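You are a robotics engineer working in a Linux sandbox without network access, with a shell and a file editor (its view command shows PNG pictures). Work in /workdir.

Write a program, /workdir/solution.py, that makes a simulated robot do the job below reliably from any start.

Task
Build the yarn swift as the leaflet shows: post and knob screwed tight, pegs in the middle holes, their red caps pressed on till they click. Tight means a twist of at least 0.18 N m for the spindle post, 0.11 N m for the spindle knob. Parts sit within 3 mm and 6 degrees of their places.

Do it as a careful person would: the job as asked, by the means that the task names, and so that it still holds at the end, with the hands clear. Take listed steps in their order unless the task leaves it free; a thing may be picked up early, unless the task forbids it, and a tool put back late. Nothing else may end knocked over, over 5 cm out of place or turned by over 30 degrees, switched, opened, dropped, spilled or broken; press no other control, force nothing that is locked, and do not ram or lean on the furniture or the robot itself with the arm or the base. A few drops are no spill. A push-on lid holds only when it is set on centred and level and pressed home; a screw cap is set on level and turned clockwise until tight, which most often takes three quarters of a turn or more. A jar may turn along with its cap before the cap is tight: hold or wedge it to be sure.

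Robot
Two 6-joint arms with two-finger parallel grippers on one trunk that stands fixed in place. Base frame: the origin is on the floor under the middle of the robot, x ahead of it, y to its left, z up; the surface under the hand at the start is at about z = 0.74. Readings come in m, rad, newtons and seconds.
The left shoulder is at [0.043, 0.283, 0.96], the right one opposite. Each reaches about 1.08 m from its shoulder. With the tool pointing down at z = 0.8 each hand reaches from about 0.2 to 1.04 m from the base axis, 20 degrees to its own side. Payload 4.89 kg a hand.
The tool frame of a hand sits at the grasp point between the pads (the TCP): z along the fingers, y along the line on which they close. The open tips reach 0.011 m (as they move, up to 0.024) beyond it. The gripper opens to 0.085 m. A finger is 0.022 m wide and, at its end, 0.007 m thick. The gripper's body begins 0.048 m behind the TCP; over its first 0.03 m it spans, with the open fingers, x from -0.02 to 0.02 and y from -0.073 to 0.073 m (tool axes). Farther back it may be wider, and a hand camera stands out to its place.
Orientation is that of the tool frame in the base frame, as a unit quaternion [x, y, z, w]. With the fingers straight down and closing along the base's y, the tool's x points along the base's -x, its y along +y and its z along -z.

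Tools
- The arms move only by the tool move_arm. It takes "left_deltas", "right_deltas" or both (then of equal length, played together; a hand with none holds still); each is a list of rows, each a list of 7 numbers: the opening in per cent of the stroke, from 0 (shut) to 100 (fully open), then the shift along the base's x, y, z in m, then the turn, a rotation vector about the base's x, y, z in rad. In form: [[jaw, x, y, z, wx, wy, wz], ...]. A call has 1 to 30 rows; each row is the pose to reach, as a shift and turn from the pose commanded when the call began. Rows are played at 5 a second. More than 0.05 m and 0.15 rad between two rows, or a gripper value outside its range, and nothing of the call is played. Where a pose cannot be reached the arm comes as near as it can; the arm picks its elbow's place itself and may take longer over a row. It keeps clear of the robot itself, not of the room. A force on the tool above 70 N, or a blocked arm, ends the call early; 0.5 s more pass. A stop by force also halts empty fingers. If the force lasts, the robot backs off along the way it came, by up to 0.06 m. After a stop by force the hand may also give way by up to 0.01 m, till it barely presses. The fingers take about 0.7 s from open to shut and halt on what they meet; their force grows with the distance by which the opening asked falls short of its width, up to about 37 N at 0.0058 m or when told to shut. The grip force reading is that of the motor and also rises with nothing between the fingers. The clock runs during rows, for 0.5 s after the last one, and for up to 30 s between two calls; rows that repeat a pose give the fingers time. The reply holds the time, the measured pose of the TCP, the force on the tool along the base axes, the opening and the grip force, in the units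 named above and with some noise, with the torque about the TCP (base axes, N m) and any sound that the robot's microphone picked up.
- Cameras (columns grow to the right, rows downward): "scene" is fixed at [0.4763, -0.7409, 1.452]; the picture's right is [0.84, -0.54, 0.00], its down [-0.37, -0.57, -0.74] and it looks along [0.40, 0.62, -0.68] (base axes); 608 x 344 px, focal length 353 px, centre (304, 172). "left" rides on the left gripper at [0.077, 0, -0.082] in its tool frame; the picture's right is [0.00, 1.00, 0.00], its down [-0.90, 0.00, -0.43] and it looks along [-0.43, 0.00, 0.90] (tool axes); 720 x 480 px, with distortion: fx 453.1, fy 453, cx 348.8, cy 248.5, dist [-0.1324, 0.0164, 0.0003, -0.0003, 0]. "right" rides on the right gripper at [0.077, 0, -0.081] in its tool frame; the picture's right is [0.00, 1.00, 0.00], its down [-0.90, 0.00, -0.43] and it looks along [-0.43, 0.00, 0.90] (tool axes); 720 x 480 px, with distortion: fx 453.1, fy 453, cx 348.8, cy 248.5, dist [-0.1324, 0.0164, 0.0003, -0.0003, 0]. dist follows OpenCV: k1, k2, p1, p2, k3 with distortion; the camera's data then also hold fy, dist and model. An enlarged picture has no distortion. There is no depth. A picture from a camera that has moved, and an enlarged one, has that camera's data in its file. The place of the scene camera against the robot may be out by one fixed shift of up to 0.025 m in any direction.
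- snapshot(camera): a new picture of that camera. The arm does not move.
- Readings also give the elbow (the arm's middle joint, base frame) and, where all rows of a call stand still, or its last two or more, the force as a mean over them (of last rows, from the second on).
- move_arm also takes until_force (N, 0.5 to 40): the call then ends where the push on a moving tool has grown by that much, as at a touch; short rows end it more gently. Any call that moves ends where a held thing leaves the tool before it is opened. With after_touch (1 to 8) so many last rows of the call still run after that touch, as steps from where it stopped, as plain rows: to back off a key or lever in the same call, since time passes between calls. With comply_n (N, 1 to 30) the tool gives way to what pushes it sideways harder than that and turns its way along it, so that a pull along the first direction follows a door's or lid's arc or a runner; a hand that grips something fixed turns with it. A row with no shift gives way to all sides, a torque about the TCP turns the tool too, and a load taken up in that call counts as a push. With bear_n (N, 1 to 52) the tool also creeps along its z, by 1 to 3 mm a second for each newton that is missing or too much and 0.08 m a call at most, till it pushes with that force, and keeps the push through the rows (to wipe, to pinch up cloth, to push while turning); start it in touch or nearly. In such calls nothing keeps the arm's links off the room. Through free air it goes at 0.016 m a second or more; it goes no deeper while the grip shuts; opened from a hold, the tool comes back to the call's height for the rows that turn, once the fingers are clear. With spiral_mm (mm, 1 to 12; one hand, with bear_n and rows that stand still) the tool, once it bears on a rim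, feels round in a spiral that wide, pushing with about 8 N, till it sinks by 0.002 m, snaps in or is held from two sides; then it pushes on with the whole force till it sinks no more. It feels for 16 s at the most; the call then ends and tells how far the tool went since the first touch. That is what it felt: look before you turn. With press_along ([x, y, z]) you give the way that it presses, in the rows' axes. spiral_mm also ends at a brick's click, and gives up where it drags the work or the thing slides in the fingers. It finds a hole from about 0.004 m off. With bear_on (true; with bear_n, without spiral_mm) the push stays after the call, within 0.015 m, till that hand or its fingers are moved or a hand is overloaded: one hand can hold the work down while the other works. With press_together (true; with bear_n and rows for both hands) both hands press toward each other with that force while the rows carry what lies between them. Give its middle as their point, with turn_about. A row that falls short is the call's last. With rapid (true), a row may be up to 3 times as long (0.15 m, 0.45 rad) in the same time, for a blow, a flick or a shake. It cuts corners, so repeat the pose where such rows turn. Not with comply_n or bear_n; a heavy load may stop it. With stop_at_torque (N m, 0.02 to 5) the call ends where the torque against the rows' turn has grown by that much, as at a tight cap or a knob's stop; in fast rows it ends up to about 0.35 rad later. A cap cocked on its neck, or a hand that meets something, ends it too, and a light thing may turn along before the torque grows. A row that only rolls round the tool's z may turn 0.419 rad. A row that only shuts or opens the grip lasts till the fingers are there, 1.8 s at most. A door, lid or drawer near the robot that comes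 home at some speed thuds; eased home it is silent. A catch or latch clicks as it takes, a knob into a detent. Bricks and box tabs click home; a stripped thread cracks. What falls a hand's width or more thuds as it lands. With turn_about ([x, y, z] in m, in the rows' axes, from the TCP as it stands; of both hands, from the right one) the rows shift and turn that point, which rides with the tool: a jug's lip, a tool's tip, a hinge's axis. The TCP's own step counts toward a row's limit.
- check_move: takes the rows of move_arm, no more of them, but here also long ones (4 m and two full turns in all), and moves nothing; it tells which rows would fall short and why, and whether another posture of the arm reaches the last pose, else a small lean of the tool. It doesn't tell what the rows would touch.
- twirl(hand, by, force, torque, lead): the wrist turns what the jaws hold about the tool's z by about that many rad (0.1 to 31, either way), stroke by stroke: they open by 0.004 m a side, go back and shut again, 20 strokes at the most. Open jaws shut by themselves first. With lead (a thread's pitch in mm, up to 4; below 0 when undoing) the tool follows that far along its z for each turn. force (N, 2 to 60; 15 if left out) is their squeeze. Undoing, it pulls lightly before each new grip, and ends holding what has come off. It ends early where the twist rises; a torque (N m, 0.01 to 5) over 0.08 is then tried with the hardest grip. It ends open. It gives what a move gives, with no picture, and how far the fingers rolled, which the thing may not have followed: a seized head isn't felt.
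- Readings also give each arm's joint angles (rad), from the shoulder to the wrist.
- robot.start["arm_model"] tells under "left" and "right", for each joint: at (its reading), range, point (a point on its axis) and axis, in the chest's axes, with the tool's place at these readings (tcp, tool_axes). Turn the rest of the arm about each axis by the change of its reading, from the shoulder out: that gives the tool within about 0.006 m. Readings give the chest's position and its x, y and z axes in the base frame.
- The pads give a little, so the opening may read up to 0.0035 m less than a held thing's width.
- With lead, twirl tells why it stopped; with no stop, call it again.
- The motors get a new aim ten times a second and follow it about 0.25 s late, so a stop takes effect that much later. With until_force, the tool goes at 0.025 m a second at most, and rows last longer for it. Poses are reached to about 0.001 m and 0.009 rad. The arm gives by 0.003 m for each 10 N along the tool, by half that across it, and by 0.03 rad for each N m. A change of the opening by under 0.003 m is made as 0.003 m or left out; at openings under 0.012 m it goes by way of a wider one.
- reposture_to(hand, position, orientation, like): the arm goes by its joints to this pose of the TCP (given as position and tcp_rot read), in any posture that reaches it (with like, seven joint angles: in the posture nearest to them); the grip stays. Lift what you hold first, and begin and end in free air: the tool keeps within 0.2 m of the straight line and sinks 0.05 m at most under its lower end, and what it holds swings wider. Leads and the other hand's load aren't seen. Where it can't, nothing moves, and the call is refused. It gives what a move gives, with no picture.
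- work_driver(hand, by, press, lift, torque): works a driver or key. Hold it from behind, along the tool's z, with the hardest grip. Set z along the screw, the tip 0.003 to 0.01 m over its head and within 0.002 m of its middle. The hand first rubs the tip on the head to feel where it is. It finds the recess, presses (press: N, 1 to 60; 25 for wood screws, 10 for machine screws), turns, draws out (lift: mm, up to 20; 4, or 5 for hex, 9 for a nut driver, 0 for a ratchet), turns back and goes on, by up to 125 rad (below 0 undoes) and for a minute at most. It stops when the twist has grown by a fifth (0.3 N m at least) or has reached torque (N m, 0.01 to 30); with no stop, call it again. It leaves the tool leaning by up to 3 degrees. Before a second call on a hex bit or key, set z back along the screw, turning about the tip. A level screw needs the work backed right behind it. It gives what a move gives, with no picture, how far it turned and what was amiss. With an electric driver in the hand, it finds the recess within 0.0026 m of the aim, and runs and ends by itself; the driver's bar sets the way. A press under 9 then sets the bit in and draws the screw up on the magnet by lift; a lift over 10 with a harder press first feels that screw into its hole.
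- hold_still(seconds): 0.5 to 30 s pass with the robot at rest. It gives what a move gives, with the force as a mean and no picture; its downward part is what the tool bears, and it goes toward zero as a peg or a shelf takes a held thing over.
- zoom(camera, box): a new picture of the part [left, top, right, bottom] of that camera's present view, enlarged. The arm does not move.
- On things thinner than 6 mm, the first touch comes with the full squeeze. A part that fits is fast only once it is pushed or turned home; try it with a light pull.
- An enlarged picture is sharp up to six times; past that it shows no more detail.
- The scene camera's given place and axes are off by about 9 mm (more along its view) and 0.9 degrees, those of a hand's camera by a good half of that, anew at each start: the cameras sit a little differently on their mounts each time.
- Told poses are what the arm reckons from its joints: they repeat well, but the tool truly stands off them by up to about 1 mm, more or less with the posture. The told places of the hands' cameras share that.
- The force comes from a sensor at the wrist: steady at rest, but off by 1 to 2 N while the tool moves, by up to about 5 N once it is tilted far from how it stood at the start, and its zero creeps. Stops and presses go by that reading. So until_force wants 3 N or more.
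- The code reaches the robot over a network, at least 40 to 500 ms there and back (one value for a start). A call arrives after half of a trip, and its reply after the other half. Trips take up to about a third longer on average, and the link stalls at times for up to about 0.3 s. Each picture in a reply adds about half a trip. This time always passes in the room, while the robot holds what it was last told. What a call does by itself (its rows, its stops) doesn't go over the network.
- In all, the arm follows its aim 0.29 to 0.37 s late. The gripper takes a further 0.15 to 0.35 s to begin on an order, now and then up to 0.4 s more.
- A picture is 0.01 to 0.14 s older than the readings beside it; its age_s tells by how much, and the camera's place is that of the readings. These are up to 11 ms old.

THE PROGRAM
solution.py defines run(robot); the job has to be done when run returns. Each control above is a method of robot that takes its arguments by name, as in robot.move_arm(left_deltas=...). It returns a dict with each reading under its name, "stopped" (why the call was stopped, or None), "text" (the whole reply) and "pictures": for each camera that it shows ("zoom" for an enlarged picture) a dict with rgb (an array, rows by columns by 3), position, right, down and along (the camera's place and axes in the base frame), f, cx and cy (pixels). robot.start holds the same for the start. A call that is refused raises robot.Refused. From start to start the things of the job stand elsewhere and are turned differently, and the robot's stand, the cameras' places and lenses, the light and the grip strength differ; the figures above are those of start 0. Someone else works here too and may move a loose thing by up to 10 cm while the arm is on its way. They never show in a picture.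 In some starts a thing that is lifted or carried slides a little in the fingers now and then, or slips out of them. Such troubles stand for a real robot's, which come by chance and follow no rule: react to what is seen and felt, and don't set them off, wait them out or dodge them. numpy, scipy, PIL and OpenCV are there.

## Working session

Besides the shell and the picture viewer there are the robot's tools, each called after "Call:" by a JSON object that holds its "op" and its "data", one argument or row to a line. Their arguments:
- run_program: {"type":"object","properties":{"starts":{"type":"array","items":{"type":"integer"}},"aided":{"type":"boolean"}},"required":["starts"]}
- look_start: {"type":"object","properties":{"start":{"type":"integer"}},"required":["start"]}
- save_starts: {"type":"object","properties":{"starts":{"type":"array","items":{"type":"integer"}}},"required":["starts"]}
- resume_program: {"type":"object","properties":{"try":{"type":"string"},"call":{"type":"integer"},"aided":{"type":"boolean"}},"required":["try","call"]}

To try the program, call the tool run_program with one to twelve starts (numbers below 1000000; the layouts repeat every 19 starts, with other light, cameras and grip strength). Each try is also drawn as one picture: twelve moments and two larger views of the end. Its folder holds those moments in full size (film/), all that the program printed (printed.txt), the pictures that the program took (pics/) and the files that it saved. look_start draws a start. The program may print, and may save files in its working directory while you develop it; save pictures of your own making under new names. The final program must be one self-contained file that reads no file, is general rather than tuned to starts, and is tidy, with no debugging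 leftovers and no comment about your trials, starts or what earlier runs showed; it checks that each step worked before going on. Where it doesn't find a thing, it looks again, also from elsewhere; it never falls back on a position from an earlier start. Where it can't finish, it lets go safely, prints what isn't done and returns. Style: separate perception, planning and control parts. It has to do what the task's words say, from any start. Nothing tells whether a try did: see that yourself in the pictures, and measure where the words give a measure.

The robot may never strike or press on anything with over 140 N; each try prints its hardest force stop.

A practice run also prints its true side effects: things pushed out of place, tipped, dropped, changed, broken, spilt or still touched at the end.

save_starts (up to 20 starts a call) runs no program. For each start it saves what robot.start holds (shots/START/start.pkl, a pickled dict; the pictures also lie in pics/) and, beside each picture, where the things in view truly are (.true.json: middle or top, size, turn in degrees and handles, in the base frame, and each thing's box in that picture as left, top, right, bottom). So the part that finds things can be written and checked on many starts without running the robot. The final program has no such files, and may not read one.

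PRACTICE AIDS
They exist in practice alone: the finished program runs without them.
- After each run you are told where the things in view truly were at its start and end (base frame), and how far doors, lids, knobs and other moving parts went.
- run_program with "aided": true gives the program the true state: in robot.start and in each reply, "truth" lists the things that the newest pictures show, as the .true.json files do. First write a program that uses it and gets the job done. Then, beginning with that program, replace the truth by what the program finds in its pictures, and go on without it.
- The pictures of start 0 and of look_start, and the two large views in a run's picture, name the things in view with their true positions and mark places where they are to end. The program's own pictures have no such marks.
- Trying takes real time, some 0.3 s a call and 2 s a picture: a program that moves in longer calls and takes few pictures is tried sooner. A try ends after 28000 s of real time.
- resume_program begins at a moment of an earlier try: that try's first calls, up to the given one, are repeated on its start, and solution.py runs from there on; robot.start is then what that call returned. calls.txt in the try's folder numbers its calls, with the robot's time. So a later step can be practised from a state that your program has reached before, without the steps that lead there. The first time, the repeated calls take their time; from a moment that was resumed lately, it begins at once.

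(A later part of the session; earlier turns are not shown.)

```bash
cd /workdir && sed -n 1,400p src/b_perception.py
```

```text
# ======================================================================================
# Perception
# ======================================================================================

OFF_TABLE, TABLE, RED, BRASS, DARK_WOOD, LIGHT_WOOD, WHITE, GREY, OTHER = range(9)


class View:
    """One picture with its camera; mount corrects the camera's told place and axes."""

    def __init__(self, picture, mount=np.zeros(6), fingers=()):
        self.rgb = picture["rgb"]
        self.fingers = list(fingers)
        self.focal = np.array([picture["f"], picture.get("fy", picture["f"])])
        self.centre = np.array([picture["cx"], picture["cy"]])
        self.size = np.array(self.rgb.shape[1::-1])
        self.lens = np.zeros(5) if picture.get("dist") is None else np.array(picture["dist"])
        left, _, right = np.linalg.svd(np.column_stack([picture[k] for k in ("right", "down", "along")]))
        self.told = pose(picture["position"], left @ right)
        self.mount_on(mount)
        self._tensors, self._materials = {}, None

    def mount_on(self, mount):
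        self.frame = self.told @ pose(mount[:3], Rotation.from_rotvec(mount[3:6]).as_matrix())
        self.eye = self.frame[:3, 3]

    def project(self, points):
        local = to_local(self.frame, points)
        depth = np.maximum(local[..., 2], 0.01)
        x, y = np.clip(local[..., 0] / depth, -1.4, 1.4), np.clip(local[..., 1] / depth, -1.4, 1.4)
        k1, k2, p1, p2, k3 = self.lens
        r2 = x * x + y * y
        gain = 1 + r2 * (k1 + r2 * (k2 + r2 * k3))
        bent = np.stack([x * gain + 2 * p1 * x * y + p2 * (r2 + 2 * x * x),
                         y * gain + 2 * p2 * x * y + p1 * (r2 + 2 * y * y)], -1)
        return bent * self.focal + self.centre

    def pixels_per_metre(self, points):
        return self.focal[0] / np.maximum(to_local(self.frame, points)[..., 2], 0.01)

    def sees(self, points, solids=(), margin=-0.4 * MM, finger_margin=2 * MM):
        pixels = self.project(points)
        seen = ((pixels > 4) & (pixels < self.size - 5)).all(-1) & (to_local(self.frame, points)[..., 2] > 0.03)
        for solid, grown in [(s, finger_margin) for s in self.fingers] + [(s, margin) for s in solids]:
            seen[seen] = ~solid.hides(self.eye, points[seen], grown)
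        return seen

    def colours(self, blur):
        """Redness, blueness and brightness, as logarithms: light and shade only shift them."""
        logs = np.log(cv2.GaussianBlur(self.rgb.astype(np.float32), (0, 0), blur) + 8)
        return np.dstack([logs[..., 0] - logs[..., 1], logs[..., 2] - logs[..., 1], logs[..., 1]])

    def edge_strength(self, pixels, normals, blur=1.0):
        """How fast the colour changes along the normals, scaled to the height of a step."""
        blur = max(1.0, round(float(blur) * 2) / 2)
        if blur not in self._tensors:
            colours = self.colours(blur) * np.float32([2.0, 1.3, 0.6])
            dx, dy = (cv2.Sobel(colours, cv2.CV_32F, i, 1 - i) * (blur + 1) / 4 for i in (1, 0))
            self._tensors[blur] = np.dstack([(dx * dx).sum(2), (dx * dy).sum(2), (dy * dy).sum(2)])
        pixels = pixels.astype(np.float32)
        tensor = cv2.remap(self._tensors[blur], pixels[..., 0], pixels[..., 1], cv2.INTER_LINEAR)
        nx, ny = normals[:, :1], normals[:, 1:]
        across = tensor[..., 0] * nx * nx + 2 * tensor[..., 1] * nx * ny + tensor[..., 2] * ny * ny
        along = tensor[..., 0] + tensor[..., 2] - across
        return np.sqrt(np.maximum(across - along, 0))

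    def materials(self):
        """Label each pixel by its colour against the table's; only the table top is labelled."""
        if self._materials is None:
            colours = self.colours(0.8)
            green = (colours[..., 0] + colours[..., 1] < -0.22) & (colours[..., 1] < -0.05) & (colours[..., 0] < 0)
            labels = np.full(green.shape, OFF_TABLE, np.uint8)
            if green.mean() > 0.03:
                labels[:] = OTHER
                red, blue, light = np.moveaxis(colours - np.median(colours[green], 0), -1, 0)
                labels[(red > 0.11) & (light > -0.15)] = LIGHT_WOOD
                labels[(red > 0.1) & (red < 0.28) & (blue > 0.05) & (light <= -0.15)] = GREY
                labels[(red > 0.05) & (red < 0.26) & (blue > 0.13) & (light > 0.05)] = WHITE
                labels[(red > 0.33) & (red + blue > 0.2) & (light < 0.08)] = DARK_WOOD
                labels[(red > 0.25) & (blue < -0.45)] = BRASS
                labels[red > 0.68] = RED
                labels[(np.abs(red) < 0.1) & (np.abs(blue) < 0.12)] = TABLE
                labels[~convex_cover(labels == TABLE, 3000)] = OFF_TABLE
            self._materials = labels
        return self._materials


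def convex_cover(mask, least_area):
    """The convex hull of all large patches of a mask."""
    opened = cv2.morphologyEx(mask.astype(np.uint8), cv2.MORPH_OPEN, np.ones((5, 5), np.uint8))
    contours, _ = cv2.findContours(opened, cv2.RETR_EXTERNAL, cv2.CHAIN_APPROX_SIMPLE)
    large = [contour for contour in contours if cv2.contourArea(contour) > least_area]
    cover = np.zeros(mask.shape, np.uint8)
    if large:
        cv2.fillConvexPoly(cover, cv2.convexHull(np.concatenate(large)), 1)
    return cover > 0


# --------------------------------------------------------------------------------------
# Fitting a shape's edges to pictures
# --------------------------------------------------------------------------------------

def circle_samples(x, z, radius, spacing):
    angles = np.linspace(0, 2 * np.pi, int(np.clip(2 * np.pi * radius / spacing, 20, 64)), endpoint=False)
    outward = np.column_stack([np.cos(angles), np.sin(angles), np.zeros_like(angles)])
    return outward * radius + (x, 0, z), np.cross(UP, outward), outward


def line_samples(start, end, spacing):
    length = np.linalg.norm(end - start)
    count = int(np.ceil(length / spacing))
    shares = (np.arange(count) + 0.5) / count
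    return start + shares[:, None] * (end - start), np.tile((end - start) / length, (count, 1))


def profile_samples(profile, eye, spacing):
    """The contour of a turned surface as it is seen from the eye."""
    closed = np.vstack([[0, profile[0, 1]], profile, [0, profile[-1, 1]]])
    steps = np.diff(closed, axis=0)
    normals = np.column_stack([steps[:, 1], -steps[:, 0]])
    samples = []
    for i, (radius, z) in enumerate(profile):
        points, tangents, outward = circle_samples(0, z, radius, spacing)
        facing = [((eye - points) * (outward * n[0] + UP * n[1])).sum(1) > 0 for n in normals[i:i + 2]]
        samples.append((points[facing[0] != facing[1]], tangents[facing[0] != facing[1]]))
    for (r0, z0), (r1, z1), (out, up) in zip(profile, profile[1:], normals[1:]):
        cosine = (out * r0 + up * (z0 - eye[2])) / (out * np.hypot(*eye[:2]) + 1e-12)
        if abs(cosine) < 1 and z1 - z0 > 1.5 * MM:
            for side in (-1, 1):
                outward = heading(np.arctan2(eye[1], eye[0]) + side * np.arccos(cosine))
                samples.append(line_samples(outward * r0 + UP * z0, outward * r1 + UP * z1, spacing))
    return samples


def visible_edges(view, members, frame, obstacles):
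    """Points on the visible edges of shapes that sit at fixed offsets from a frame.

    Gives the points in that frame, their pixels and the edges' normals in the picture.
    """
    own, points, tangents, owners = [], [], [], []
    for shape, offset in members:
        eye = to_local(frame @ offset, view.eye)
        spacing = max(1.2 * MM, 2.5 * np.linalg.norm(eye) / view.focal[0])
        samples = [(-1, line_samples(start, end, 3 * spacing)) for start, end in shape.lines]
        samples += [(-1, circle_samples(*rim, spacing)) for rim in shape.rims]
        for i, profile in enumerate(shape.profiles):
            samples += [(len(own) + i, sample) for sample in profile_samples(profile, eye, spacing)]
        for owner, sample in samples:
            points.append(to_world(offset, sample[0]))
            tangents.append(sample[1] @ offset[:3, :3].T)
            owners.append(np.full(len(sample[0]), owner))
        own += [solid.placed(frame @ offset) for solid in shape.solids]
    points, tangents, owners = np.concatenate(points), np.concatenate(tangents), np.concatenate(owners)
    seen = view.sees(to_world(frame, points), obstacles)
    for i, solid in enumerate(own):
        seen &= (owners == i) | ~solid.hides(view.eye, to_world(frame, points), -0.3 * MM)
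    points, tangents = points[seen], tangents[seen]
    pixels = view.project(to_world(frame, points))
    along = view.project(to_world(frame, points + tangents * MM)) - pixels
    normals = along[:, ::-1] * (1, -1) / (np.linalg.norm(along, axis=1, keepdims=True) + 1e-9)
    return points, pixels, normals


EDGE_FLOOR = 0.07


def match_edges(view, pixels, normals, reach):
    """The offset in pixels of the best edge along each normal, and whether there is one."""
    steps = np.linspace(-1, 1, int(np.clip(4 * reach.max(), 9, 61)))
    offsets = reach[:, None] * steps
    strength = view.edge_strength(pixels[:, None] + normals[:, None] * offsets[..., None], normals,
                                  np.median(reach) / 8)
    peaks = (strength[:, 1:-1] >= strength[:, :-2]) & (strength[:, 1:-1] >= strength[:, 2:])
    merit = peaks * np.minimum(strength[:, 1:-1], 0.6) * np.exp(-0.7 * steps[1:-1] ** 2)
    rows, best = np.arange(len(pixels)), merit.argmax(1) + 1
    before, at, after = (strength[rows, best + k] for k in (-1, 0, 1))
    fraction = 0.5 * (before - after) / np.minimum(before - 2 * at + after, -1e-9)
    found = (merit.max(1) > 0) & (at > EDGE_FLOOR)
    return reach * (steps[best] + np.clip(fraction, -1, 1) * (steps[1] - steps[0])), found


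@dataclass
class Fit:
    frame: np.ndarray
    support: float      # share of the visible edges that the pictures confirm
    count: int

    def beats(self, other, margin):
        """Tell whether this fit is better than another, and not just because less of it is in view."""
        return (self.support > other.support + margin
                and self.count * (self.support - 0.3) > other.count * (other.support - 0.3))


def search_shift(views, members, frame, obstacles, directions, reach, grid=25):
    """Shift a frame within a plane to where the pictures show its edges best; also give the score."""
    steps = np.linspace(-reach, reach, grid)
    shifts = np.array(list(itertools.product(steps, steps))) @ directions
    total, count = np.zeros(len(shifts)), 1
    for view in views:
        points, _, normals = visible_edges(view, members, frame, obstacles)
        if len(points):
            thin = slice(None, None, len(points) // 250 + 1)
            world = to_world(frame, points[thin])
            blur = np.median(view.pixels_per_metre(world)) * (steps[1] - steps[0]) * 0.6
            strength = view.edge_strength(view.project(world[:, None] + shifts), normals[thin], blur)
            total, count = total + np.minimum(strength, 0.35).sum(0), count + len(world)
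    return shifted(frame, shifts[total.argmax()]), total.max() / count


def fit_shape(views, members, frame, spread, obstacles=(), axes=np.eye(3), search=0.0, reach=3 * MM):
    """Fit the pose of shapes to the edges in pictures.

    spread tells how unsure the pose is: three shifts and three turns, along the given axes.
    """
    spread, prior = np.array(spread, float), frame
    free = spread > 0
    if search:
        plane = axes.T[np.argsort(-spread[:3], kind="stable")[:2]]
        frame, _ = search_shift(views, members, frame, obstacles, plane, search)
    basis = np.kron(np.eye(2), axes)[:, free]
    support, count = 0.0, 0
    for reach in (reach, reach * 0.7, reach * 0.5, 1.0 * MM, 0.7 * MM, 0.7 * MM):
        rows, errors, sizes, count = [], [], [], 0
        for view in views:
            points, pixels, normals = visible_edges(view, members, frame, obstacles)
            if len(points) < 3:
                continue
            world = to_world(frame, points)
            scale = view.pixels_per_metre(world)
            offsets, found = match_edges(view, pixels, normals, np.maximum(reach * scale, 2.0))
            slope = np.column_stack([((view.project(world + step) - pixels) * normals).sum(1) / 1e-4
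                                     for step in np.eye(3) * 1e-4])
            rows.append(np.hstack([slope, np.cross(world - frame[:3, 3], slope)])[found] @ basis)
            errors.append(offsets[found])
            sizes.append(np.maximum(0.25 * reach * scale, 0.5)[found])
            count += len(points)
        if sum(map(len, errors)) < 8:
            return Fit(frame, 0.0, count)
        rows, errors, sizes = np.concatenate(rows), np.concatenate(errors), np.concatenate(sizes)
        moved = change_between(prior, frame) @ basis
        stiffness = np.diag(spread[free] ** -2.0)
        step = np.zeros(free.sum())
        for _ in range(5):
            weights = min(1, 20 / len(errors)) / (sizes ** 2 + (errors - rows @ step) ** 2)
            weighted = rows.T * weights
            step = np.linalg.solve(weighted @ rows + stiffness, weighted @ errors - stiffness @ moved)
        frame = changed(frame, basis @ step)
        support = float((np.abs(errors - rows @ step) < 2.2 * sizes).sum() / count)
    return Fit(frame, support, count)


def fit_likeliest(views, members, guesses, directions, reach, spread, obstacles=(), axes=np.eye(3)):
    """Shift each guess to where it fits the pictures best, refine the likeliest and give the best fit."""
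    scored = [search_shift(views, members, guess, obstacles, directions, reach) for guess in guesses]
    likeliest = sorted(scored, key=lambda pair: -pair[1])[:4]
    return max((fit_shape(views, members, frame, spread, obstacles, axes, reach=reach / 3) for frame, _ in likeliest),
               key=lambda fit: fit.support)


def alone(kind):
    return [(SHAPES[kind], np.eye(4))]


ON_TABLE = (5 * MM, 5 * MM, 0, 0, 0, 0.1)
PROPPED = (5 * MM, 5 * MM, 5 * MM, 0.05, 0.05, 0.1)
LEVEL = np.eye(3)[:2]


# --------------------------------------------------------------------------------------
# Searching the table
# --------------------------------------------------------------------------------------

class TopView:
    """The materials on a level plane over the table, pooled from several views."""
    CELL = 2.5 * MM

    def __init__(self, views, obstacles=(), z=TABLE_Z + 0.016, xs=(0.45, 1.35), ys=(-0.85, 0.9)):
        grid = np.meshgrid(np.arange(*xs, self.CELL), np.arange(*ys, self.CELL), [z], indexing="ij")
        self.points = np.stack(grid, -1)[:, :, 0]
        votes = np.zeros(self.points.shape[:2] + (OTHER + 1,), np.float32)
        for view in views:
            seen = view.sees(self.points, obstacles, 3 * MM, 6 * MM)
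            pixels = np.rint(view.project(self.points[seen])).astype(int)
            rays = self.points[seen] - view.eye
            steepness = (rays[:, 2] / np.linalg.norm(rays, axis=1)) ** 4
            votes[(*np.nonzero(seen), view.materials()[pixels[:, 1], pixels[:, 0]])] += steepness
        self.seen = votes.sum(2) > 0
        self.shares = votes / np.maximum(votes.sum(2, keepdims=True), 1e-6)

    def erase(self, solids, margin):
        """Take known things out of the further search."""
        for solid in solids:
            level = self.points.copy()
            level[..., 2] = np.minimum(level[..., 2], solid.frame[2, 3])
            self.shares[solid.distance(level) < margin] = 0

    def best_place(self, materials, length, width, ring=8 * MM):
        """Where a patch of this size fills best and its surround least: score, x, y and yaw.

        Without a width the patch is a disc as wide as length.
        """
        filled = self.shares[..., list(materials)].sum(2)
        count = int(np.hypot(length, width or 0) / 2 / self.CELL + ring / self.CELL) + 2
        x, y = np.mgrid[-count:count + 1, -count:count + 1] * self.CELL
        best = (-1.0, 0.0, 0.0, 0.0)
        for yaw in np.arange(0, np.pi, width / length / 2) if width else [0.0]:
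            along, across = x * np.cos(yaw) + y * np.sin(yaw), y * np.cos(yaw) - x * np.sin(yaw)
            out = np.maximum(abs(along) - length / 2, abs(across) - width / 2) if width else np.hypot(x, y) - length / 2
            inside, around = out < 0, (out > 3 * MM) & (out < 3 * MM + ring)
            kernel = inside / inside.sum() - around / around.sum()
            score = cv2.filter2D(filled, -1, kernel.astype(np.float32), borderType=cv2.BORDER_CONSTANT)
            cell = np.unravel_index(score.argmax(), score.shape)
            best = max(best, (float(score[cell]), *self.points[cell][:2], yaw))
        return best


def find_table_edge(views):
    """The x of the table's front edge."""
    top = TopView(views, z=TABLE_Z, ys=(-0.4, 0.4))
    return float(top.points[np.argmax(top.shares[..., TABLE].mean(1) > 0.4), 0, 0])


def find_leaflet(views):
    """The leaflet as a slab that leans back from its lower edge, or None."""
    top = TopView(views, z=TABLE_Z, xs=(0.8, 1.3), ys=(-0.65, 0.65))
    covered = (top.seen & (top.shares[..., TABLE] < 0.5)).astype(np.uint8)
    broad = cv2.morphologyEx(covered, cv2.MORPH_OPEN, cv2.getStructuringElement(cv2.MORPH_ELLIPSE, (31, 31)))
    paper = convex_cover(covered & cv2.dilate(broad, np.ones((9, 9), np.uint8)), 2000)
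    if not paper.any():
        return None
    contour = cv2.findContours(paper.astype(np.uint8), cv2.RETR_EXTERNAL, cv2.CHAIN_APPROX_NONE)[0][0]
    corners = cv2.approxPolyDP(contour, 4, True)[:, 0]
    corners = top.points[corners[:, 1], corners[:, 0]]
    sides = [(a, b) for a, b in zip(corners, np.roll(corners, 1, 0)) if abs(a[1] - b[1]) > max(abs(a[0] - b[0]), 0.15)]
    if not sides:
        return None
    a, b = min(sides, key=lambda side: side[0][0] + side[1][0])
    half = np.linalg.norm(b - a) / 2 + 0.015
    yaw = wrap(np.arctan2(b[1] - a[1], b[0] - a[0]) - np.pi / 2, np.pi)
    return box((0, -half, -0.15), (0.2, half, 0.32)).placed(pose((a + b) / 2, turn(UP, yaw) @ turn((0, 1, 0), 0.4)))


def find_washers(views):
    """Rough poses of the two washers on their holder."""
    top = TopView(views)
    frames = []
    for _ in range(2):
        score, x, y, _ = top.best_place([BRASS], 0.028, None)
        if score > 0.2:
            frames.append(upright(x, y, TABLE_Z + HOLDER_SEAT))
            top.erase([cylinder(0.03, 0, 0.01).placed(frames[-1])], 0)
    return frames


def notch_evidence(views, kind, frame, obstacles):
    """How strongly edges run across the top of a bar where an open notch would have them."""
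    _, width, height, notch = BARS[kind]
    marks = Shape([], [(np.array([x, -width / 3, height]), np.array([x, width / 3, height]))
                       for x in (-notch / 2, notch / 2)])
    strengths = [0.0]
    for view in views:
        points, pixels, normals = visible_edges(view, [(marks, np.eye(4))], frame, obstacles)
        if len(points) >= 4:
            across = pixels[:, None] + normals[:, None] * np.arange(-2, 2.1, 0.5)[:, None]
            strengths.append(view.edge_strength(across, normals).max(1).mean())
    return max(strengths)


def resting_poses(kind, x, y, yaw):
    """The ways in which a part can rest on the table at a place, the usual one first; yaw is where a long one points."""
    if kind in BARS:
        rolls = (0, np.pi / 2, -np.pi / 2, np.pi) + (2.62, -2.62) * (kind == "lower base")
        return [resting(kind, x, y, yaw, roll=roll) for roll in rolls]
    if kind == "peg":
        return [resting(kind, x, y, yaw + turned + off, np.pi / 2) for off in (0, -0.08, 0.08) for turned in (0, np.pi)]
    poses = [upright(x, y)]
    if kind in ("knob", "cap"):
        poses.append(resting(kind, x, y, pitch=np.pi))
    pitches = {"washer": (), "cap": (np.pi / 4, np.pi / 2, 1.94, 2.48)}.get(kind, (np.pi / 2,))
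    return poses + [resting(kind, x, y, angle, pitch) for pitch in pitches for angle in np.arange(36) * np.pi / 18]


def propped_poses(kind, x, y, yaw):
    """The ways in which a part can lean or lie on other things at a place."""
    flat, leaning = resting_poses(kind, x, y, yaw)[:4 if kind in BARS else 2 if kind == "peg" else 1], []
    if kind in BARS:
        leaning = [resting(kind, x, y, yaw, side * pitch, roll * np.pi / 2)
                   for side in (-1, 1) for pitch in (0.07, 0.14, 0.22, 0.32) for roll in range(4)]
        leaning += [resting(kind, x, y, yaw, roll=roll) for roll in (0.3, 0.6, -0.3, -0.6)]
    elif kind == "peg":
        leaning = [resting(kind, x, y, yaw + turned, np.pi / 2 + side * pitch)
                   for turned in (0, np.pi) for pitch in (0.16, 0.23, 0.32, 0.45) for side in (-1, 1)]
    return leaning + [shifted(frame, UP * height) for frame in flat for height in (HOLDER_SIZE[2], RACK_SIZE[2])]


def fit_resting(views, kind, x, y, yaw, obstacles):
    """Fit a part near a place to pictures from several sides, trying less usual poses while it fits poorly.
```

```bash
cd /workdir && sed -n 400,720p src/b_perception.py
```

```text
    A cap is too round to tell its attitude from afar.
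    """
    poses = resting_poses(kind, x, y, yaw)
    fit = fit_likeliest(views, alone(kind), poses[:1], LEVEL, 0.012, ON_TABLE, obstacles)
    for guesses, spread, enough, gain in ((poses[1:], ON_TABLE, 0.5 if kind == "cap" else 0.75, 0.03),
                                          (propped_poses(kind, x, y, yaw), PROPPED, 0.6, 0.13)):
        if guesses and fit.support < enough:
            other = fit_likeliest(views, alone(kind), guesses, LEVEL, 0.018 if kind in BARS else 0.012, spread, obstacles)
            note("  other pose", kind, fit.support, fit.count, other.support, other.count, other.frame[:3, 3], other.frame[2, :3])
            fit = other if other.beats(fit, gain) else fit
    note(" found?", kind, fit.frame[:3, 3], fit.frame[2, :3], fit.support, fit.count)
    return fit


def find_bars(top, views, kinds, obstacles):
    """Find those of a pair of bars that are named in kinds: a dict of their poses."""
    if not kinds:
        return {}
    frames = []
    for _ in kinds:
        score, x, y, yaw = top.best_place(MATERIALS[kinds[0]], *BARS[kinds[0]][:2])
        if score > 0.3:
            frames.append(fit_shape(views, alone(kinds[0]), upright(x, y, yaw=yaw), ON_TABLE, obstacles, reach=8 * MM).frame)
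            top.erase(Part(kinds[0], frames[-1]).solids(), 7 * MM)
    frames.sort(key=lambda frame: -notch_evidence(views, kinds[0], frame, obstacles))
    if len(frames) < len(kinds):
        return {}
    return {kind: fit_resting(views, kind, *frame[:2, 3], yaw_of(frame), obstacles).frame
            for kind, frame in zip(kinds, frames)}


def find_rack(views, obstacles):
    """The pose of the peg rack, or None."""
    top = TopView(views, obstacles)
    score, x, y, yaw = top.best_place([GREY], *RACK_SIZE[:2])
    if score < 0.15:
        return None
    members = alone("rack") + [(SHAPES["peg"], seat) for seat in rack_seats(np.eye(4))]
    return fit_shape(views, members, upright(x, y, yaw=yaw), (0.02, 0.01, 0, 0, 0, 0.1), obstacles, search=0.025, reach=5 * MM).frame


PALE = [LIGHT_WOOD, WHITE, GREY, OTHER]
MATERIALS = {"lower base": [DARK_WOOD], "upper base": [DARK_WOOD], "lower arm": PALE[:2], "upper arm": PALE[:2],
             "cap": [RED], "washer": [BRASS], "knob": [DARK_WOOD], "spacer": [WHITE], "peg": PALE, "post": PALE}
# The length and width of the patch by which a small part shows from above; no width stands for a disc.
PATCHES = {"cap": (0.024, None), "washer": (0.028, None), "knob": (0.031, None), "spacer": (0.036, None),
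           "peg": (0.085, 0.016), "post": (0.036, None)}


def find_small(top, views, kind, obstacles):
    """The pose of one more small part of this kind on the table, or None."""
    for _ in range(3):
        score, x, y, yaw = top.best_place(MATERIALS[kind], *PATCHES[kind])
        if score < 0.2:
            break
        note(" small", kind, score)
        fit = fit_resting(views, kind, x, y, yaw, obstacles)
        if (fit.support > 0.5 and fit.count > 120) if kind == "peg" else (fit.support > 0.4 and fit.count > 30):
            top.erase(Part(kind, fit.frame).solids(), 7 * MM)
            return fit.frame
        top.erase([cylinder(0.015, 0, 0.01).placed(upright(x, y))], 6 * MM)
    return None


# --------------------------------------------------------------------------------------
# Keeping the scene up to date
# --------------------------------------------------------------------------------------

def find_fixtures(scene, views, washers):
    """Enter the table, the leaflet, the washers on their holder and the pegs in their rack."""
    scene.table_edge, scene.leaflet = find_table_edge(views), find_leaflet(views)
    scene.holder_seats = washers
    for part, frame in zip(scene.all_of("washer"), washers):
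        part.settle(frame)
    scene.one("holder").settle(upright(*(washers[0] + washers[1])[:2, 3] / 2), "fixed")
    rack = scene.one("rack")
    rack.settle(find_rack(views, scene.solids()), "fixed")
    for part, frame in zip(scene.all_of("peg"), [] if rack.frame is None else rack_seats(rack.frame)):
        part.settle(frame)


def shows(scene, views, kind, frame, without):
    """Fit a part near a pose; give the pose found, or None where the pictures speak against it."""
    fit = fit_shape(views, alone(kind), frame, ON_TABLE, scene.solids(without))
    note("  check", kind, (fit.frame - frame)[:3, 3] * 1000, fit.support, fit.count)
    if fit.count < 20:
        return frame
    return fit.frame if fit.support > 0.4 else None


def surely_shows(scene, views, kind, frame):
    """Tell whether both the edges and the colour in the pictures put a part at a pose."""
    solids = scene.solids()
    fit = fit_shape(views, alone(kind), frame, ON_TABLE, solids)
    body = max(SHAPES[kind].solids, key=lambda solid: solid.half.prod())
    points = to_world(frame @ body.frame, [body.half * (0.6 * heading(angle) + 0.4 * UP) for angle in range(6)])
    labels = [view.materials()[y, x] for view in views
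              for x, y in np.rint(view.project(points[view.sees(points, solids)])).astype(int)]
    note("  there?", kind, fit.support, fit.count, np.isin(labels, MATERIALS[kind]).sum(), len(labels))
    return fit.support > 0.45 and np.isin(labels, MATERIALS[kind]).sum() > 0.5 * len(labels)


def find_on_table(scene, views):
    known = scene.solids()
    top = TopView(views, known)
    top.erase([scene.leaflet] if scene.leaflet else [], 0.035)
    top.erase(scene.one("holder").solids(), 5 * MM)
    for kinds in (list(BARS)[:2], list(BARS)[2:]):
        lost = [kind for kind in kinds if scene.one(kind).state == "lost"]
        for kind, frame in find_bars(top, views, lost, known).items():
            scene.one(kind).settle(frame)
    for kind in PATCHES:
        for part in scene.all_of(kind):
            if part.state == "lost":
                part.settle(find_small(top, views, kind, known))


def find_lost(scene, views):
    """Look for lost parts in their rack or on their holder, all over the table, and in their seats."""
    for part in scene.in_state("lost"):
        for frame in scene.stores(part.kind):
            if part.state == "lost" and surely_shows(scene, views, part.kind, frame):
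                part.settle(frame)
    if scene.in_state("lost"):
        find_on_table(scene, views)
    for part in scene.in_state("lost") if scene.built(False) else ():
        for seat in scene.open_seats():
            if (part.state == "lost" and seat.kind == part.kind and seat.part is None
                    and surely_shows(scene, views, part.kind, scene.place_of(seat))):
                scene.fill(seat, part)


def members_of(seats):
    return [(SHAPES[seat.kind], seat.place) for seat in seats]


def fit_cross(views, seats, frame, spread, obstacles):
    """Fit the swift's foot or its arms near a pose; where that fits poorly, try all other turns too."""
    fit = fit_shape(views, members_of(seats), frame, spread, obstacles, reach=4 * MM)
    if fit.support > 0.7 or fit.count < 100:
        return fit
    period = np.pi if len(seats) == 1 else np.pi / 2
    guesses = [frame @ upright(0, 0, 0, yaw) for yaw in np.arange(-period / 2, period / 2, 0.04)]
    scores = [search_shift(views, members_of(seats[:2]), guess, obstacles, LEVEL, 4 * MM, 5)[1] for guess in guesses]
    turned = fit_shape(views, members_of(seats), guesses[np.argmax(scores)], spread, obstacles, reach=6 * MM)
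    return turned if turned.support > fit.support + 0.03 else fit


def refit_swift(scene, views, load=()):
    """Follow turns and small shifts of the swift's foot and arms; tell whether the pictures agree with it."""
    agrees = True
    for turns in (False, True):
        seats = scene.built(turns)
        if not seats:
            scene.move_swift(scene.base, scene.base)
            continue
        frame = scene.rotor if turns else scene.base
        others = scene.solids([seat.part for seat in seats]) + list(load)
        fit = fit_cross(views, seats, frame, (MM, MM, 0, 0, 0, 0.1) if turns else ON_TABLE, others)
        note("swift", turns, (fit.frame - frame)[:3, 3] * 1000, wrap(yaw_of(fit.frame) - yaw_of(frame)), fit.support, fit.count)
        if fit.support < 0.4 or fit.count < 100:
            agrees &= fit.count < 100
        elif turns:
            scene.move_swift(scene.base, fit.frame)
        else:
            scene.move_swift(fit.frame, shifted(scene.rotor, (fit.frame - frame)[:3, 3]))
    return agrees


def find_swift(scene, views):
    """Find the swift again after it was shoved."""
    seats = scene.built(False)
    if len(seats) == 1:
        scene.vacate(seats[0])
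        return
    others = scene.solids(scene.in_state("built"))
    _, x, y, yaw = TopView(views, others).best_place([DARK_WOOD], BASE_LENGTH, BASE_WIDTH)
    guesses = [scene.base, upright(x, y, yaw=yaw_of(scene.base) + wrap(yaw - yaw_of(scene.base), np.pi / 2))]
    base = fit_likeliest(views, members_of(seats[:2]), guesses, LEVEL, 0.015, ON_TABLE, others).frame
    scene.move_swift(base, base @ inverse(scene.base) @ scene.rotor)
    refit_swift(scene, views)


def update_scene(scene, views):
    """Bring the scene up to date from wide pictures of the whole table."""
    if scene.built(False) and not refit_swift(scene, views):
        find_swift(scene, views)
    on_axis = [seat for seat in scene.seats if seat.part is not None and seat.kind not in ("peg", "cap")]
    on_arms = [seat for seat in scene.seats if seat.part is not None and seat.kind in ("peg", "cap")]
    for seat in on_arms or on_axis[-1:]:
        if shows(scene, views, seat.kind, seat.part.frame, [seat.part]) is None:
            scene.vacate(seat)
    for part in scene.in_state("loose"):
        frame = shows(scene, views, part.kind, part.frame, [part])
        if frame is None or flat_distance(frame, part.frame) > 2 * MM:
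            part.settle(frame)
    find_lost(scene, views)


def locate_part(scene, views, part):
    """The pose of a part from close by, or None where it is not there; one on the table may prove to be toppled."""
    others = scene.solids([part])
    fit = fit_shape(views, alone(part.kind), part.frame, ON_TABLE, others, search=6 * MM, reach=2 * MM)
    note("inspect", part.kind, (fit.frame - part.frame)[:3, 3] * 1000, fit.support, fit.count)
    on_table = SHAPES[part.kind].bottom(part.frame) < TABLE_Z + 2 * MM
    if part.state == "loose" and on_table and fit.support < (0.9 if part.kind == "cap" else 0.75 if part.kind in BARS else 0.6):
        axis = long_axis(part.kind, part.frame)
        x, y, _ = to_world(part.frame, body_middle(part.kind))
        guesses = resting_poses(part.kind, x, y, np.arctan2(axis[1], axis[0]))
        guesses += [shifted(fit.frame, axis * step) for step in np.arange(-7, 8) * 0.015 if part.kind in BARS]
        other = fit_likeliest(views, alone(part.kind), guesses, LEVEL, 8 * MM, ON_TABLE, others)
        note("  or", other.frame[2, :3], other.support, other.count)
        fit = other if other.support > 0.6 and other.beats(fit, 0.08) else fit
    return fit.frame if fit.support > 0.45 else None


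def locate_load(views, part, tool, pads, obstacles=()):
    """The pose of a held part, which may have slid down or swung between the pads; None where it is not seen.

    One picture tells little of a small part's distance, so that is left alone while the part sits firm.
    """
    axes, long = tool[:3, :3], part.kind in BARS or part.kind in ("peg", "post")
    spread = (2 * MM, MM, 0, 0, 0.005 * long, 0.01)
    firm = fit_shape(views, alone(part.kind), part.frame, spread, obstacles, axes, reach=2 * MM)
    note("in hand", part.kind, change_between(part.frame, firm.frame) @ np.kron(np.eye(2), axes) * 1000, firm.support, firm.count)
    aside = abs(to_local(tool, firm.frame[:3, 3])[0] - to_local(tool, part.frame[:3, 3])[0])
    if firm.support > (0.9 if long else 0.7) and aside < 1.3 * MM:
        return firm.frame
    swings = np.arange(-0.6, 0.61, 0.05) if part.kind in BARS else np.arange(-0.2, 0.21, 0.1) * (part.kind != "cap")
    guesses = [pose(pads, turn(axes[:, 1], swing)) @ shifted(part.frame, -pads - 5 * MM * UP) for swing in swings]
    directions = np.array([UP, axes[:, 0] * (0.3 if long else 0.05)])
    spread = ((2 if long else 0.4) * MM, MM, 5 * MM, 0, 0.1 * (part.kind != "cap"), 0.01)
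    slid = fit_likeliest(views, alone(part.kind), guesses, directions, 0.01, spread, obstacles, axes)
    note("   slid?", change_between(part.frame, slid.frame) @ np.kron(np.eye(2), axes) * 1000, slid.support, slid.count)
    risen = to_world(slid.frame, to_local(part.frame, pads))[2] - pads[2] > 1.5 * MM
    best = slid if slid.support > firm.support + (0.25 if risen else 0.08 if long else -0.03) else firm
    note("   SLID" if best is slid else "   firm")
    return best.frame if best.support > 0.5 else None


def mouth_of(scene, seat):
    """The point at which a part first meets the swift."""
    return scene.place_of(seat)[:3, 3] + UP * (0 if seat.kind == "peg" else seat.entry - 5 * MM)


def arm_of(scene, seat):
    """The swift's arm that has the hole for a peg's seat."""
    return scene.one("lower arm" if abs(seat.place[1, 3]) < 0.01 else "upper arm")


def height_of_hole(scene, view, seat, load):
    """How high a peg's hole stands, from the way in which its arm has rocked about the hub."""
    arm = arm_of(scene, seat)
    spread = (0.7 * MM, 0.7 * MM, 0.3 * MM, 0.03, 0.03, 0.03)
    fit = fit_shape([view], alone(arm.kind), arm.frame, spread, scene.solids([arm]) + load, reach=2.5 * MM)
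    note("  hole", (fit.frame @ inverse(arm.frame) @ scene.place_of(seat) - scene.place_of(seat))[:3, 3] * 1000, fit.support, fit.count)
    return (fit.frame @ inverse(arm.frame) @ scene.place_of(seat))[2, 3]


def locate_seat(scene, view, seat, load):
    """The pose that a part has to take, from a close picture of what it goes onto; None where that has gone."""
    place, spread = scene.place_of(seat), (2 * MM, 2 * MM, 0, 0, 0, 0)
    if seat.kind in ("upper base", "post"):
        target = scene.one("lower base")
    elif seat.kind == "peg":
        target = arm_of(scene, seat)
        spread = (2 * MM, 2 * MM, MM, 0, 0, 0.01)
    elif seat.kind == "cap":
        target = min(scene.all_of("peg"), key=lambda peg: flat_distance(peg.frame, place))
        spread = (3 * MM, 3 * MM, MM, 0.02, 0.02, 0)
    else:
        target = scene.one("post")
    members = [(STUD if seat.kind == "post" else SHAPES[target.kind], inverse(place) @ target.frame)]
    fit = fit_shape([view], members, place, spread, scene.solids([target]) + load, search=3 * MM, reach=1.5 * MM)
    note("seat", seat.kind, (fit.frame - place)[:3, 3] * 1000, fit.support, fit.count)
    if fit.count < 15 and seat.kind not in ("peg", "cap"):
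        return place
    return pose(fit.frame[:3, 3], place[:3, :3]) if fit.support > 0.4 else None


# --------------------------------------------------------------------------------------
# Calibrating a hand's camera
# --------------------------------------------------------------------------------------

def calibrate(views, washers, mount):
    """Find how a camera truly sits on its hand, from several views of the two washers.

    Gives the mount, the washers' poses and the share of their edges that agree with both.
    """
    values = np.concatenate([mount, *[frame[:3, 3] for frame in washers]])
    expected = np.concatenate([np.zeros(6), values[6:]])
    spread = np.array([6 * MM] * 3 + [0.01] * 3 + [0.02, 0.02, 0.001] * 2)
    support = 0.0
    for search, tolerance in ((28 * MM, 0.5 * MM), (8 * MM, 0.3 * MM), (3 * MM, 0.2 * MM), (MM, 0.1 * MM)):
        matches, count = [], 1
        pair = [(SHAPES["washer"], pose(position)) for position in values[6:].reshape(2, 3)]
        for view, i in itertools.product(views, (0, 1)):
            view.mount_on(values)
            frame = search_shift([view], pair, np.eye(4), (), LEVEL, search)[0] @ pair[i][1]
            fit = fit_shape([view], alone("washer"), frame, (0.02, 0.02, 0.01, 0, 0, 0), search=search / 5)
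            points, pixels, normals = visible_edges(view, alone("washer"), fit.frame, ())
            count += len(points)
            if fit.support > 0.4 and len(points) > 30:
                scale = view.pixels_per_metre(to_world(fit.frame, points))
                offsets, found = match_edges(view, pixels, normals, np.maximum(0.7 * MM * scale, 2.0))
                edges = pixels + normals * offsets[:, None]
                matches.append((view, i, points[found], edges[found], normals[found], scale[found]))

        def errors(values):
            rows = []
            for view, i, points, edges, normals, scale in matches:
                view.mount_on(values)
                pixels = view.project(points + values[6 + 3 * i:9 + 3 * i])
                rows.append(((edges - pixels) * normals).sum(1) / scale / tolerance)
            return np.concatenate(rows + [(values - expected) / spread])

        values = least_squares(errors, values, loss="soft_l1", x_scale=spread).x
        support = float((np.abs(errors(values)[:-12]) * tolerance < 0.5 * MM).sum() / count)
    return values[:6], [pose(values[6:9]), pose(values[9:12])], support
```

```bash
cd /workdir && cat src/d_control.py
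```

```text
# ======================================================================================
# Control
# ======================================================================================

ROLL_RANGE = 2.8
THREAD_PITCH = 1 * MM
SQUEEZE = 8 * MM


class Link:
    """The way to the robot; it keeps what the microphone picks up."""

    def __init__(self, robot):
        self.robot, self.sounds = robot, ""

    def call(self, control, **arguments):
        try:
            reply = getattr(self.robot, control)(**arguments)
        except self.robot.Refused as refusal:
            raise Trouble(f"a call was refused: {refusal}") from refusal
        self.sounds += reply.get("heard") or ""
        return reply


class Hand:
    """One arm with its gripper and camera."""

    def __init__(self, link, side):
        self.link, self.side, self.arm = link, side, Arm(side)
        self.mount = np.zeros(6)
        self.load, self.grasp = None, None
        self.in_free_air = True
        self.read(link.robot.start)
        self.opening = min(self.width, JAW_STROKE)
        self.forget_aim()
        self.first_picture, self.first_tool = link.robot.start["pictures"][side], self.tool

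    # Readings

    def read(self, reply):
        self.tool = pose(reply[self.side + "_position"], Rotation.from_quat(reply[self.side + "_tcp_rot"]).as_matrix())
        self.force = np.array(reply[self.side + "_contact_force"])
        self.torque = np.array(reply[self.side + "_wrist_torque"])
        self.width = reply[self.side + "_width"]
        if self.load is not None:
            self.load.frame = self.tool @ inverse(self.grasp.tool)

    def forget_aim(self):
        """Rows count from the commanded pose; where a call has moved that, take the measured one."""
        self.aim, self.aim_readings = self.tool.copy(), 1

    def refine_aim(self):
        """After a move through free air the measured pose tells a little more of the commanded one."""
        self.aim_readings = min(self.aim_readings + 1, 10)
        error = change_between(self.aim, self.tool)
        far_off = np.linalg.norm(error[:3]) > 3 * MM or np.linalg.norm(error[3:]) > 0.03
        self.aim = changed(self.aim, error / (1 if far_off else self.aim_readings))

    @property
    def posture(self):
        posture = self.arm.posture(self.tool, 0.6)
        if posture is None:
            raise Trouble(f"the {self.side} arm is in an unknown posture")
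        return posture

    @property
    def pads(self):
        """The point between the pads, near their tips."""
        return to_world(self.tool, (0, 0, finger_reach(self.width) - 0.01))

    def carried(self):
        """Spheres for the gripper and its load, in the tool frame."""
        spheres = [hand_spheres(round(self.width, 3))]
        if self.load is not None:
            spheres.append(placed_spheres(self.load.kind, inverse(self.grasp.tool)))
        return np.vstack(spheres)

    # Pictures

    def view_of(self, picture):
        return View(picture, self.mount, [solid.placed(self.tool) for solid in finger_solids(self.width)])

    def snapshot(self):
        return self.view_of(self.link.call("snapshot", camera=self.side)["pictures"][self.side])

    def close_up(self, point, radius):
        """An enlarged picture of a ball about a point."""
        lens = View(self.first_picture, self.mount)
        local = to_world(self.first_tool, to_local(self.tool, point))
        half = np.clip(radius * lens.pixels_per_metre(local), lens.size[1] / 12, lens.size[1] / 2 - 1)
        half = half * lens.size / lens.size[1]
        middle = np.clip(lens.project(local), half, lens.size - half)
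        corners = np.rint(np.concatenate([middle - half, middle + half])).astype(int).tolist()
        return self.view_of(self.link.call("zoom", camera=self.side, box=corners)["pictures"]["zoom"])

    def views_of(self, part):
        """Close pictures of a part; a long one is taken end by end."""
        solids = SHAPES[part.kind].solids
        heights = [solid.frame[2, 3] + side * solid.half[2] for solid in solids for side in (-1, 1)]
        low, high = min(heights), max(heights)
        if high - low > 0.06:
            return [self.close_up(to_world(part.frame, (0, 0, z)), 0.028) for z in (low + 0.015, high - 0.01)]
        views = [self.close_up(to_world(part.frame, (0, 0, (low + high) / 2)), 0.033)]
        return views + [self.snapshot()] if part.kind in BARS else views

    # Moves

    def play(self, tools, **options):
        """Move through tool poses in one call; tell why it stopped early, if it did."""
        return self.arrive(self.link.call("move_arm", **self.rows(tools), **options), tools, "bear_n" in options)

    def rows(self, tools):
        jaw = float(np.clip(100 * self.opening / JAW_STROKE, 0, 100))
        return {self.side + "_deltas": [[jaw, *change_between(self.aim, tool).tolist()] for tool in tools]}

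    def arrive(self, reply, tools, crept=False):
        """Take in how a move through tool poses has ended."""
        self.read(reply)
        if reply["stopped"] and "on the row's line" in reply["stopped"]:
            line = tools[-1][:3, 3] - self.aim[:3, 3]
            self.aim = shifted(self.aim, line * ((self.tool[:3, 3] - self.aim[:3, 3]) @ line) / (line @ line + 1e-12))
        elif reply["stopped"] or crept:
            self.forget_aim()
        else:
            self.aim = tools[-1].copy()
        if self.load is not None and self.width < self.grasp.width - 5 * MM:
            part, self.load = self.load, None
            part.state = "lost"
            raise Trouble(f"the {part.kind} left the {self.side} hand")
        return reply["stopped"]

    def follow(self, stops):
        """Go through postures in free air, starting and ending gently."""
        self.in_free_air = True
        step, angle = (0.02, 0.08) if self.load is not None else (0.036, 0.125)
        way = stops[:1] + [posture for a, b in zip(stops, stops[1:]) for posture in self.arm.sweep(a, b, step, angle)]
        way = [(way[0] + way[1]) / 2, *way[1:-1], (way[-2] + way[-1]) / 2, way[-1], way[-1]]
        for first in range(0, len(way), 20):
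            if stopped := self.play([self.arm.tool(posture) for posture in way[first:first + 20]]):
                raise Trouble(f"the {self.side} arm was stopped: {stopped}")
        self.refine_aim()

    def slide(self, goal, step=0.012, **options):
        """Go to a pose in a straight line; tell why the move stopped early, if it did."""
        self.in_free_air = False
        step = max(step, np.linalg.norm(goal[:3, 3] - self.aim[:3, 3]) / 28)
        return self.play(line_between(self.aim, goal, step)[1:] + [goal], **options)

    def rise(self, height=HOVER, step=0.012):
        """Go up by a height, or by as much of it as the arm reaches."""
        tools = [hover_over(self.arm, self.aim, height * share) for share in (1, 0.75, 0.5, 0.25)]
        self.slide(next((tool for tool in tools if self.arm.posture(tool, 0.1) is not None), self.aim), step)

    def back_off(self):
        """Leave the work straight upward."""
        if not self.in_free_air:
            self.rise(step=3 * MM)
            self.in_free_air = True

    def withdraw(self, opening):
        """Open the fingers and draw them back along themselves."""
        self.set_jaws(opening)
        self.slide(drawn_back(self.aim), 6 * MM)
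        self.in_free_air = True

    def line_up(self, goal, height, along):
        """Hold the load over a pose, most truly along one direction; give the pose to aim at for that.

        The arm only goes to the points of a grid; slight tilts of the load put it on different ones.
        """
        tried = []
        for tilts in itertools.product((0, 0.007, -0.007), repeat=2):
            aim = changed(goal, np.array([0, 0, 0, *tilts, 0]))
            self.slide(shifted(aim @ self.grasp.tool, UP * height))
            stray = (self.load.frame - goal)[:3, 3]
            tried.append((np.hypot(stray @ along, 0.3 * stray @ np.cross(UP, along)), aim))
            note("  line up", stray @ along * 1000, stray @ np.cross(UP, along) * 1000)
            if tried[-1][0] < 0.2 * MM:
                break
        return min(tried, key=lambda trial: trial[0])[1]

    def lower(self, goal, start, end):
        """Bring the load down from one height over a pose to another, or till it touches; tell the height reached."""
        self.slide(shifted(goal @ self.grasp.tool, UP * start))
        self.slide(shifted(goal @ self.grasp.tool, UP * end), 2 * MM, until_force=4)
        note(" lowered", (self.load.frame - goal)[:3, 3] * 1000, self.force, self.torque)
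        return self.load.frame[2, 3] - goal[2, 3]

    def feel_for_hole(self, goal):
        """Circle with a light push till the load sinks; tell its height over a pose."""
        self.play([self.aim] * 5, bear_n=8, spiral_mm=3)
        note(" SPIRAL", (self.load.frame - goal)[:3, 3] * 1000, self.force, self.torque)
        return self.load.frame[2, 3] - goal[2, 3]

    # The grip

    def set_jaws(self, opening):
        self.opening = opening
        self.play([self.aim] * 2)

    def grip(self, width):
        """Shut the fingers hard; tell whether they found this width."""
        self.set_jaws(width - SQUEEZE)
        return -4 * MM < self.width - width < 2 * MM

    def take_on(self, part, grasp):
        """Count a gripped part as the load; the pads have drawn it to their middle and set it square."""
        pads = to_local(self.tool, self.pads)
        change = inverse(self.tool) @ grasp.at(part.frame)
        rotation = turn((0, 1, 0), np.arctan2(change[0, 2], change[2, 2]))
        between_pads = pose(to_world(change, pads) * (1, 0, 1) - rotation @ pads, rotation)
        self.load, self.grasp = part, grasp
        part.origin, part.state = part.frame, "held"
        self.hold_at(self.tool @ between_pads @ inverse(grasp.tool))

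    def hold_at(self, frame):
        self.load.frame, self.grasp = frame, replace(self.grasp, tool=inverse(frame) @ self.tool)

    def let_go(self, frame):
        """Leave the load at a pose and open the fingers."""
        part, self.load = self.load, None
        part.settle(frame)
        self.set_jaws(self.grasp.width + RELEASE_PLAY)

    # Screwing

    def roll_to(self, roll, step, **options):
        """Turn about the tool's own axis; tell why the turn stopped early, if it did."""
        angle = roll - self.posture[5]
        angles = np.linspace(0, angle, min(int(abs(angle) / step) + 2, 30))[1:]
        return self.play([self.aim @ upright(0, 0, 0, a) for a in (*angles, angle)], **options)

    def regrip(self, point, roll):
        """Open, turn the wrist to a roll and shut again with the tool at a point; tell the idle wrist's twist."""
        self.set_jaws(self.grasp.width + 0.01)
        self.slide(shifted(self.aim, UP * 8 * MM))
        self.forget_aim()
        self.roll_to(roll, 0.4)
        self.refine_aim()
        self.slide(pose(point, self.aim[:3, :3]))
        idle = self.torque[2]
        if not self.grip(self.grasp.width):
            raise Trouble("what is being screwed has left the fingers")
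        return idle

    def tighten(self, twist, idle):
        """Push down and turn on in small steps until a twist is felt twice; tell the second greatest one."""
        felt = [0.0, 0.0]
        self.slide(shifted(self.aim, -UP * 6 * MM), 2 * MM)
        while len(felt) < 22 and sorted(felt)[-2] < twist and max(felt) < 1.4 * twist:
            self.play([self.aim @ upright(0, 0, 0, 0.04)] * 3)
            felt.append(self.torque[2] - idle)
            note(" tighten", self.posture[5], felt[-1], self.force, self.tool[2, 3] * 1000)
        self.slide(shifted(self.aim, UP * 5 * MM), 2 * MM)
        return max(sorted(felt)[-2], max(felt) / 1.4)

    def screw(self, run, twist):
        """Screw down what the fingers hold, by about a run, until it resists with more than a twist.

        The push during each stroke pins the work to the table.
        """
        start, travel = self.tool[:3, 3], 0.0
        while travel < run + 3 * MM:
            roll = self.posture[5]
            resists = self.roll_to(ROLL_RANGE, 0.2, bear_n=8, stop_at_torque=0.08)
            travel += (self.posture[5] - roll) / (2 * np.pi) * THREAD_PITCH
            note(" stroke", bool(resists), travel * 1000, (self.tool[:3, 3] - start) * 1000, self.force, self.torque)
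            if resists:
                if self.tighten(1.4 * twist, self.regrip(start - UP * travel, -1.0)) > 1.2 * twist:
                    return
                travel += 0.13 * THREAD_PITCH
            self.regrip(start - UP * travel, -ROLL_RANGE)
        raise Trouble("the thread does not come tight")


def slide_together(hands, goals, step):
    """Take hands to their goals in straight lines, in step with each other."""
    changes = [change_between(hand.aim, goal) for hand, goal in zip(hands, goals)]
    count = min(int(max(np.linalg.norm(change[:3]) for change in changes) / step) + 1, 28)
    shares = [*np.arange(1, count + 1) / count, 1.0]
    ways = [[changed(hand.aim, change * share) for share in shares] for hand, change in zip(hands, changes)]
    rows = {name: deltas for hand, way in zip(hands, ways) for name, deltas in hand.rows(way).items()}
    reply = hands[0].link.call("move_arm", **rows)
    for hand, way in zip(hands, ways):
        hand.in_free_air = False
        hand.arrive(reply, way)


def press_till_snaps(hands, tops, count, most):
    """Push down from the poses of first touch until so many snaps are heard or a force is reached, then ease off.

    Tells how many snaps were heard.
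    """
    def go_to(height, step):
        slide_together(hands, [shifted(top, UP * height) for top in tops], step)

    go_to(4 * MM, 4 * MM)
    link, idle = hands[0].link, [hand.force[2] for hand in hands]
    earlier = link.sounds.count("snap")
    for height in np.arange(1, -30, -1.5) * MM:
        go_to(height, 2 * MM)
        force = max(hand.force[2] - zero for hand, zero in zip(hands, idle))
        sunk = max(top[2, 3] - hand.tool[2, 3] for hand, top in zip(hands, tops))
        note(" press", height * 1000, np.array([[hand.force[2] - zero, (hand.tool - top)[2, 3] * 1000] for hand, zero, top in zip(hands, idle, tops)]).ravel())
        if link.sounds.count("snap") >= earlier + count or force > most or sunk > 0.018:
            break
    go_to(8 * MM, 1.5 * MM)
    return link.sounds.count("snap") - earlier
```

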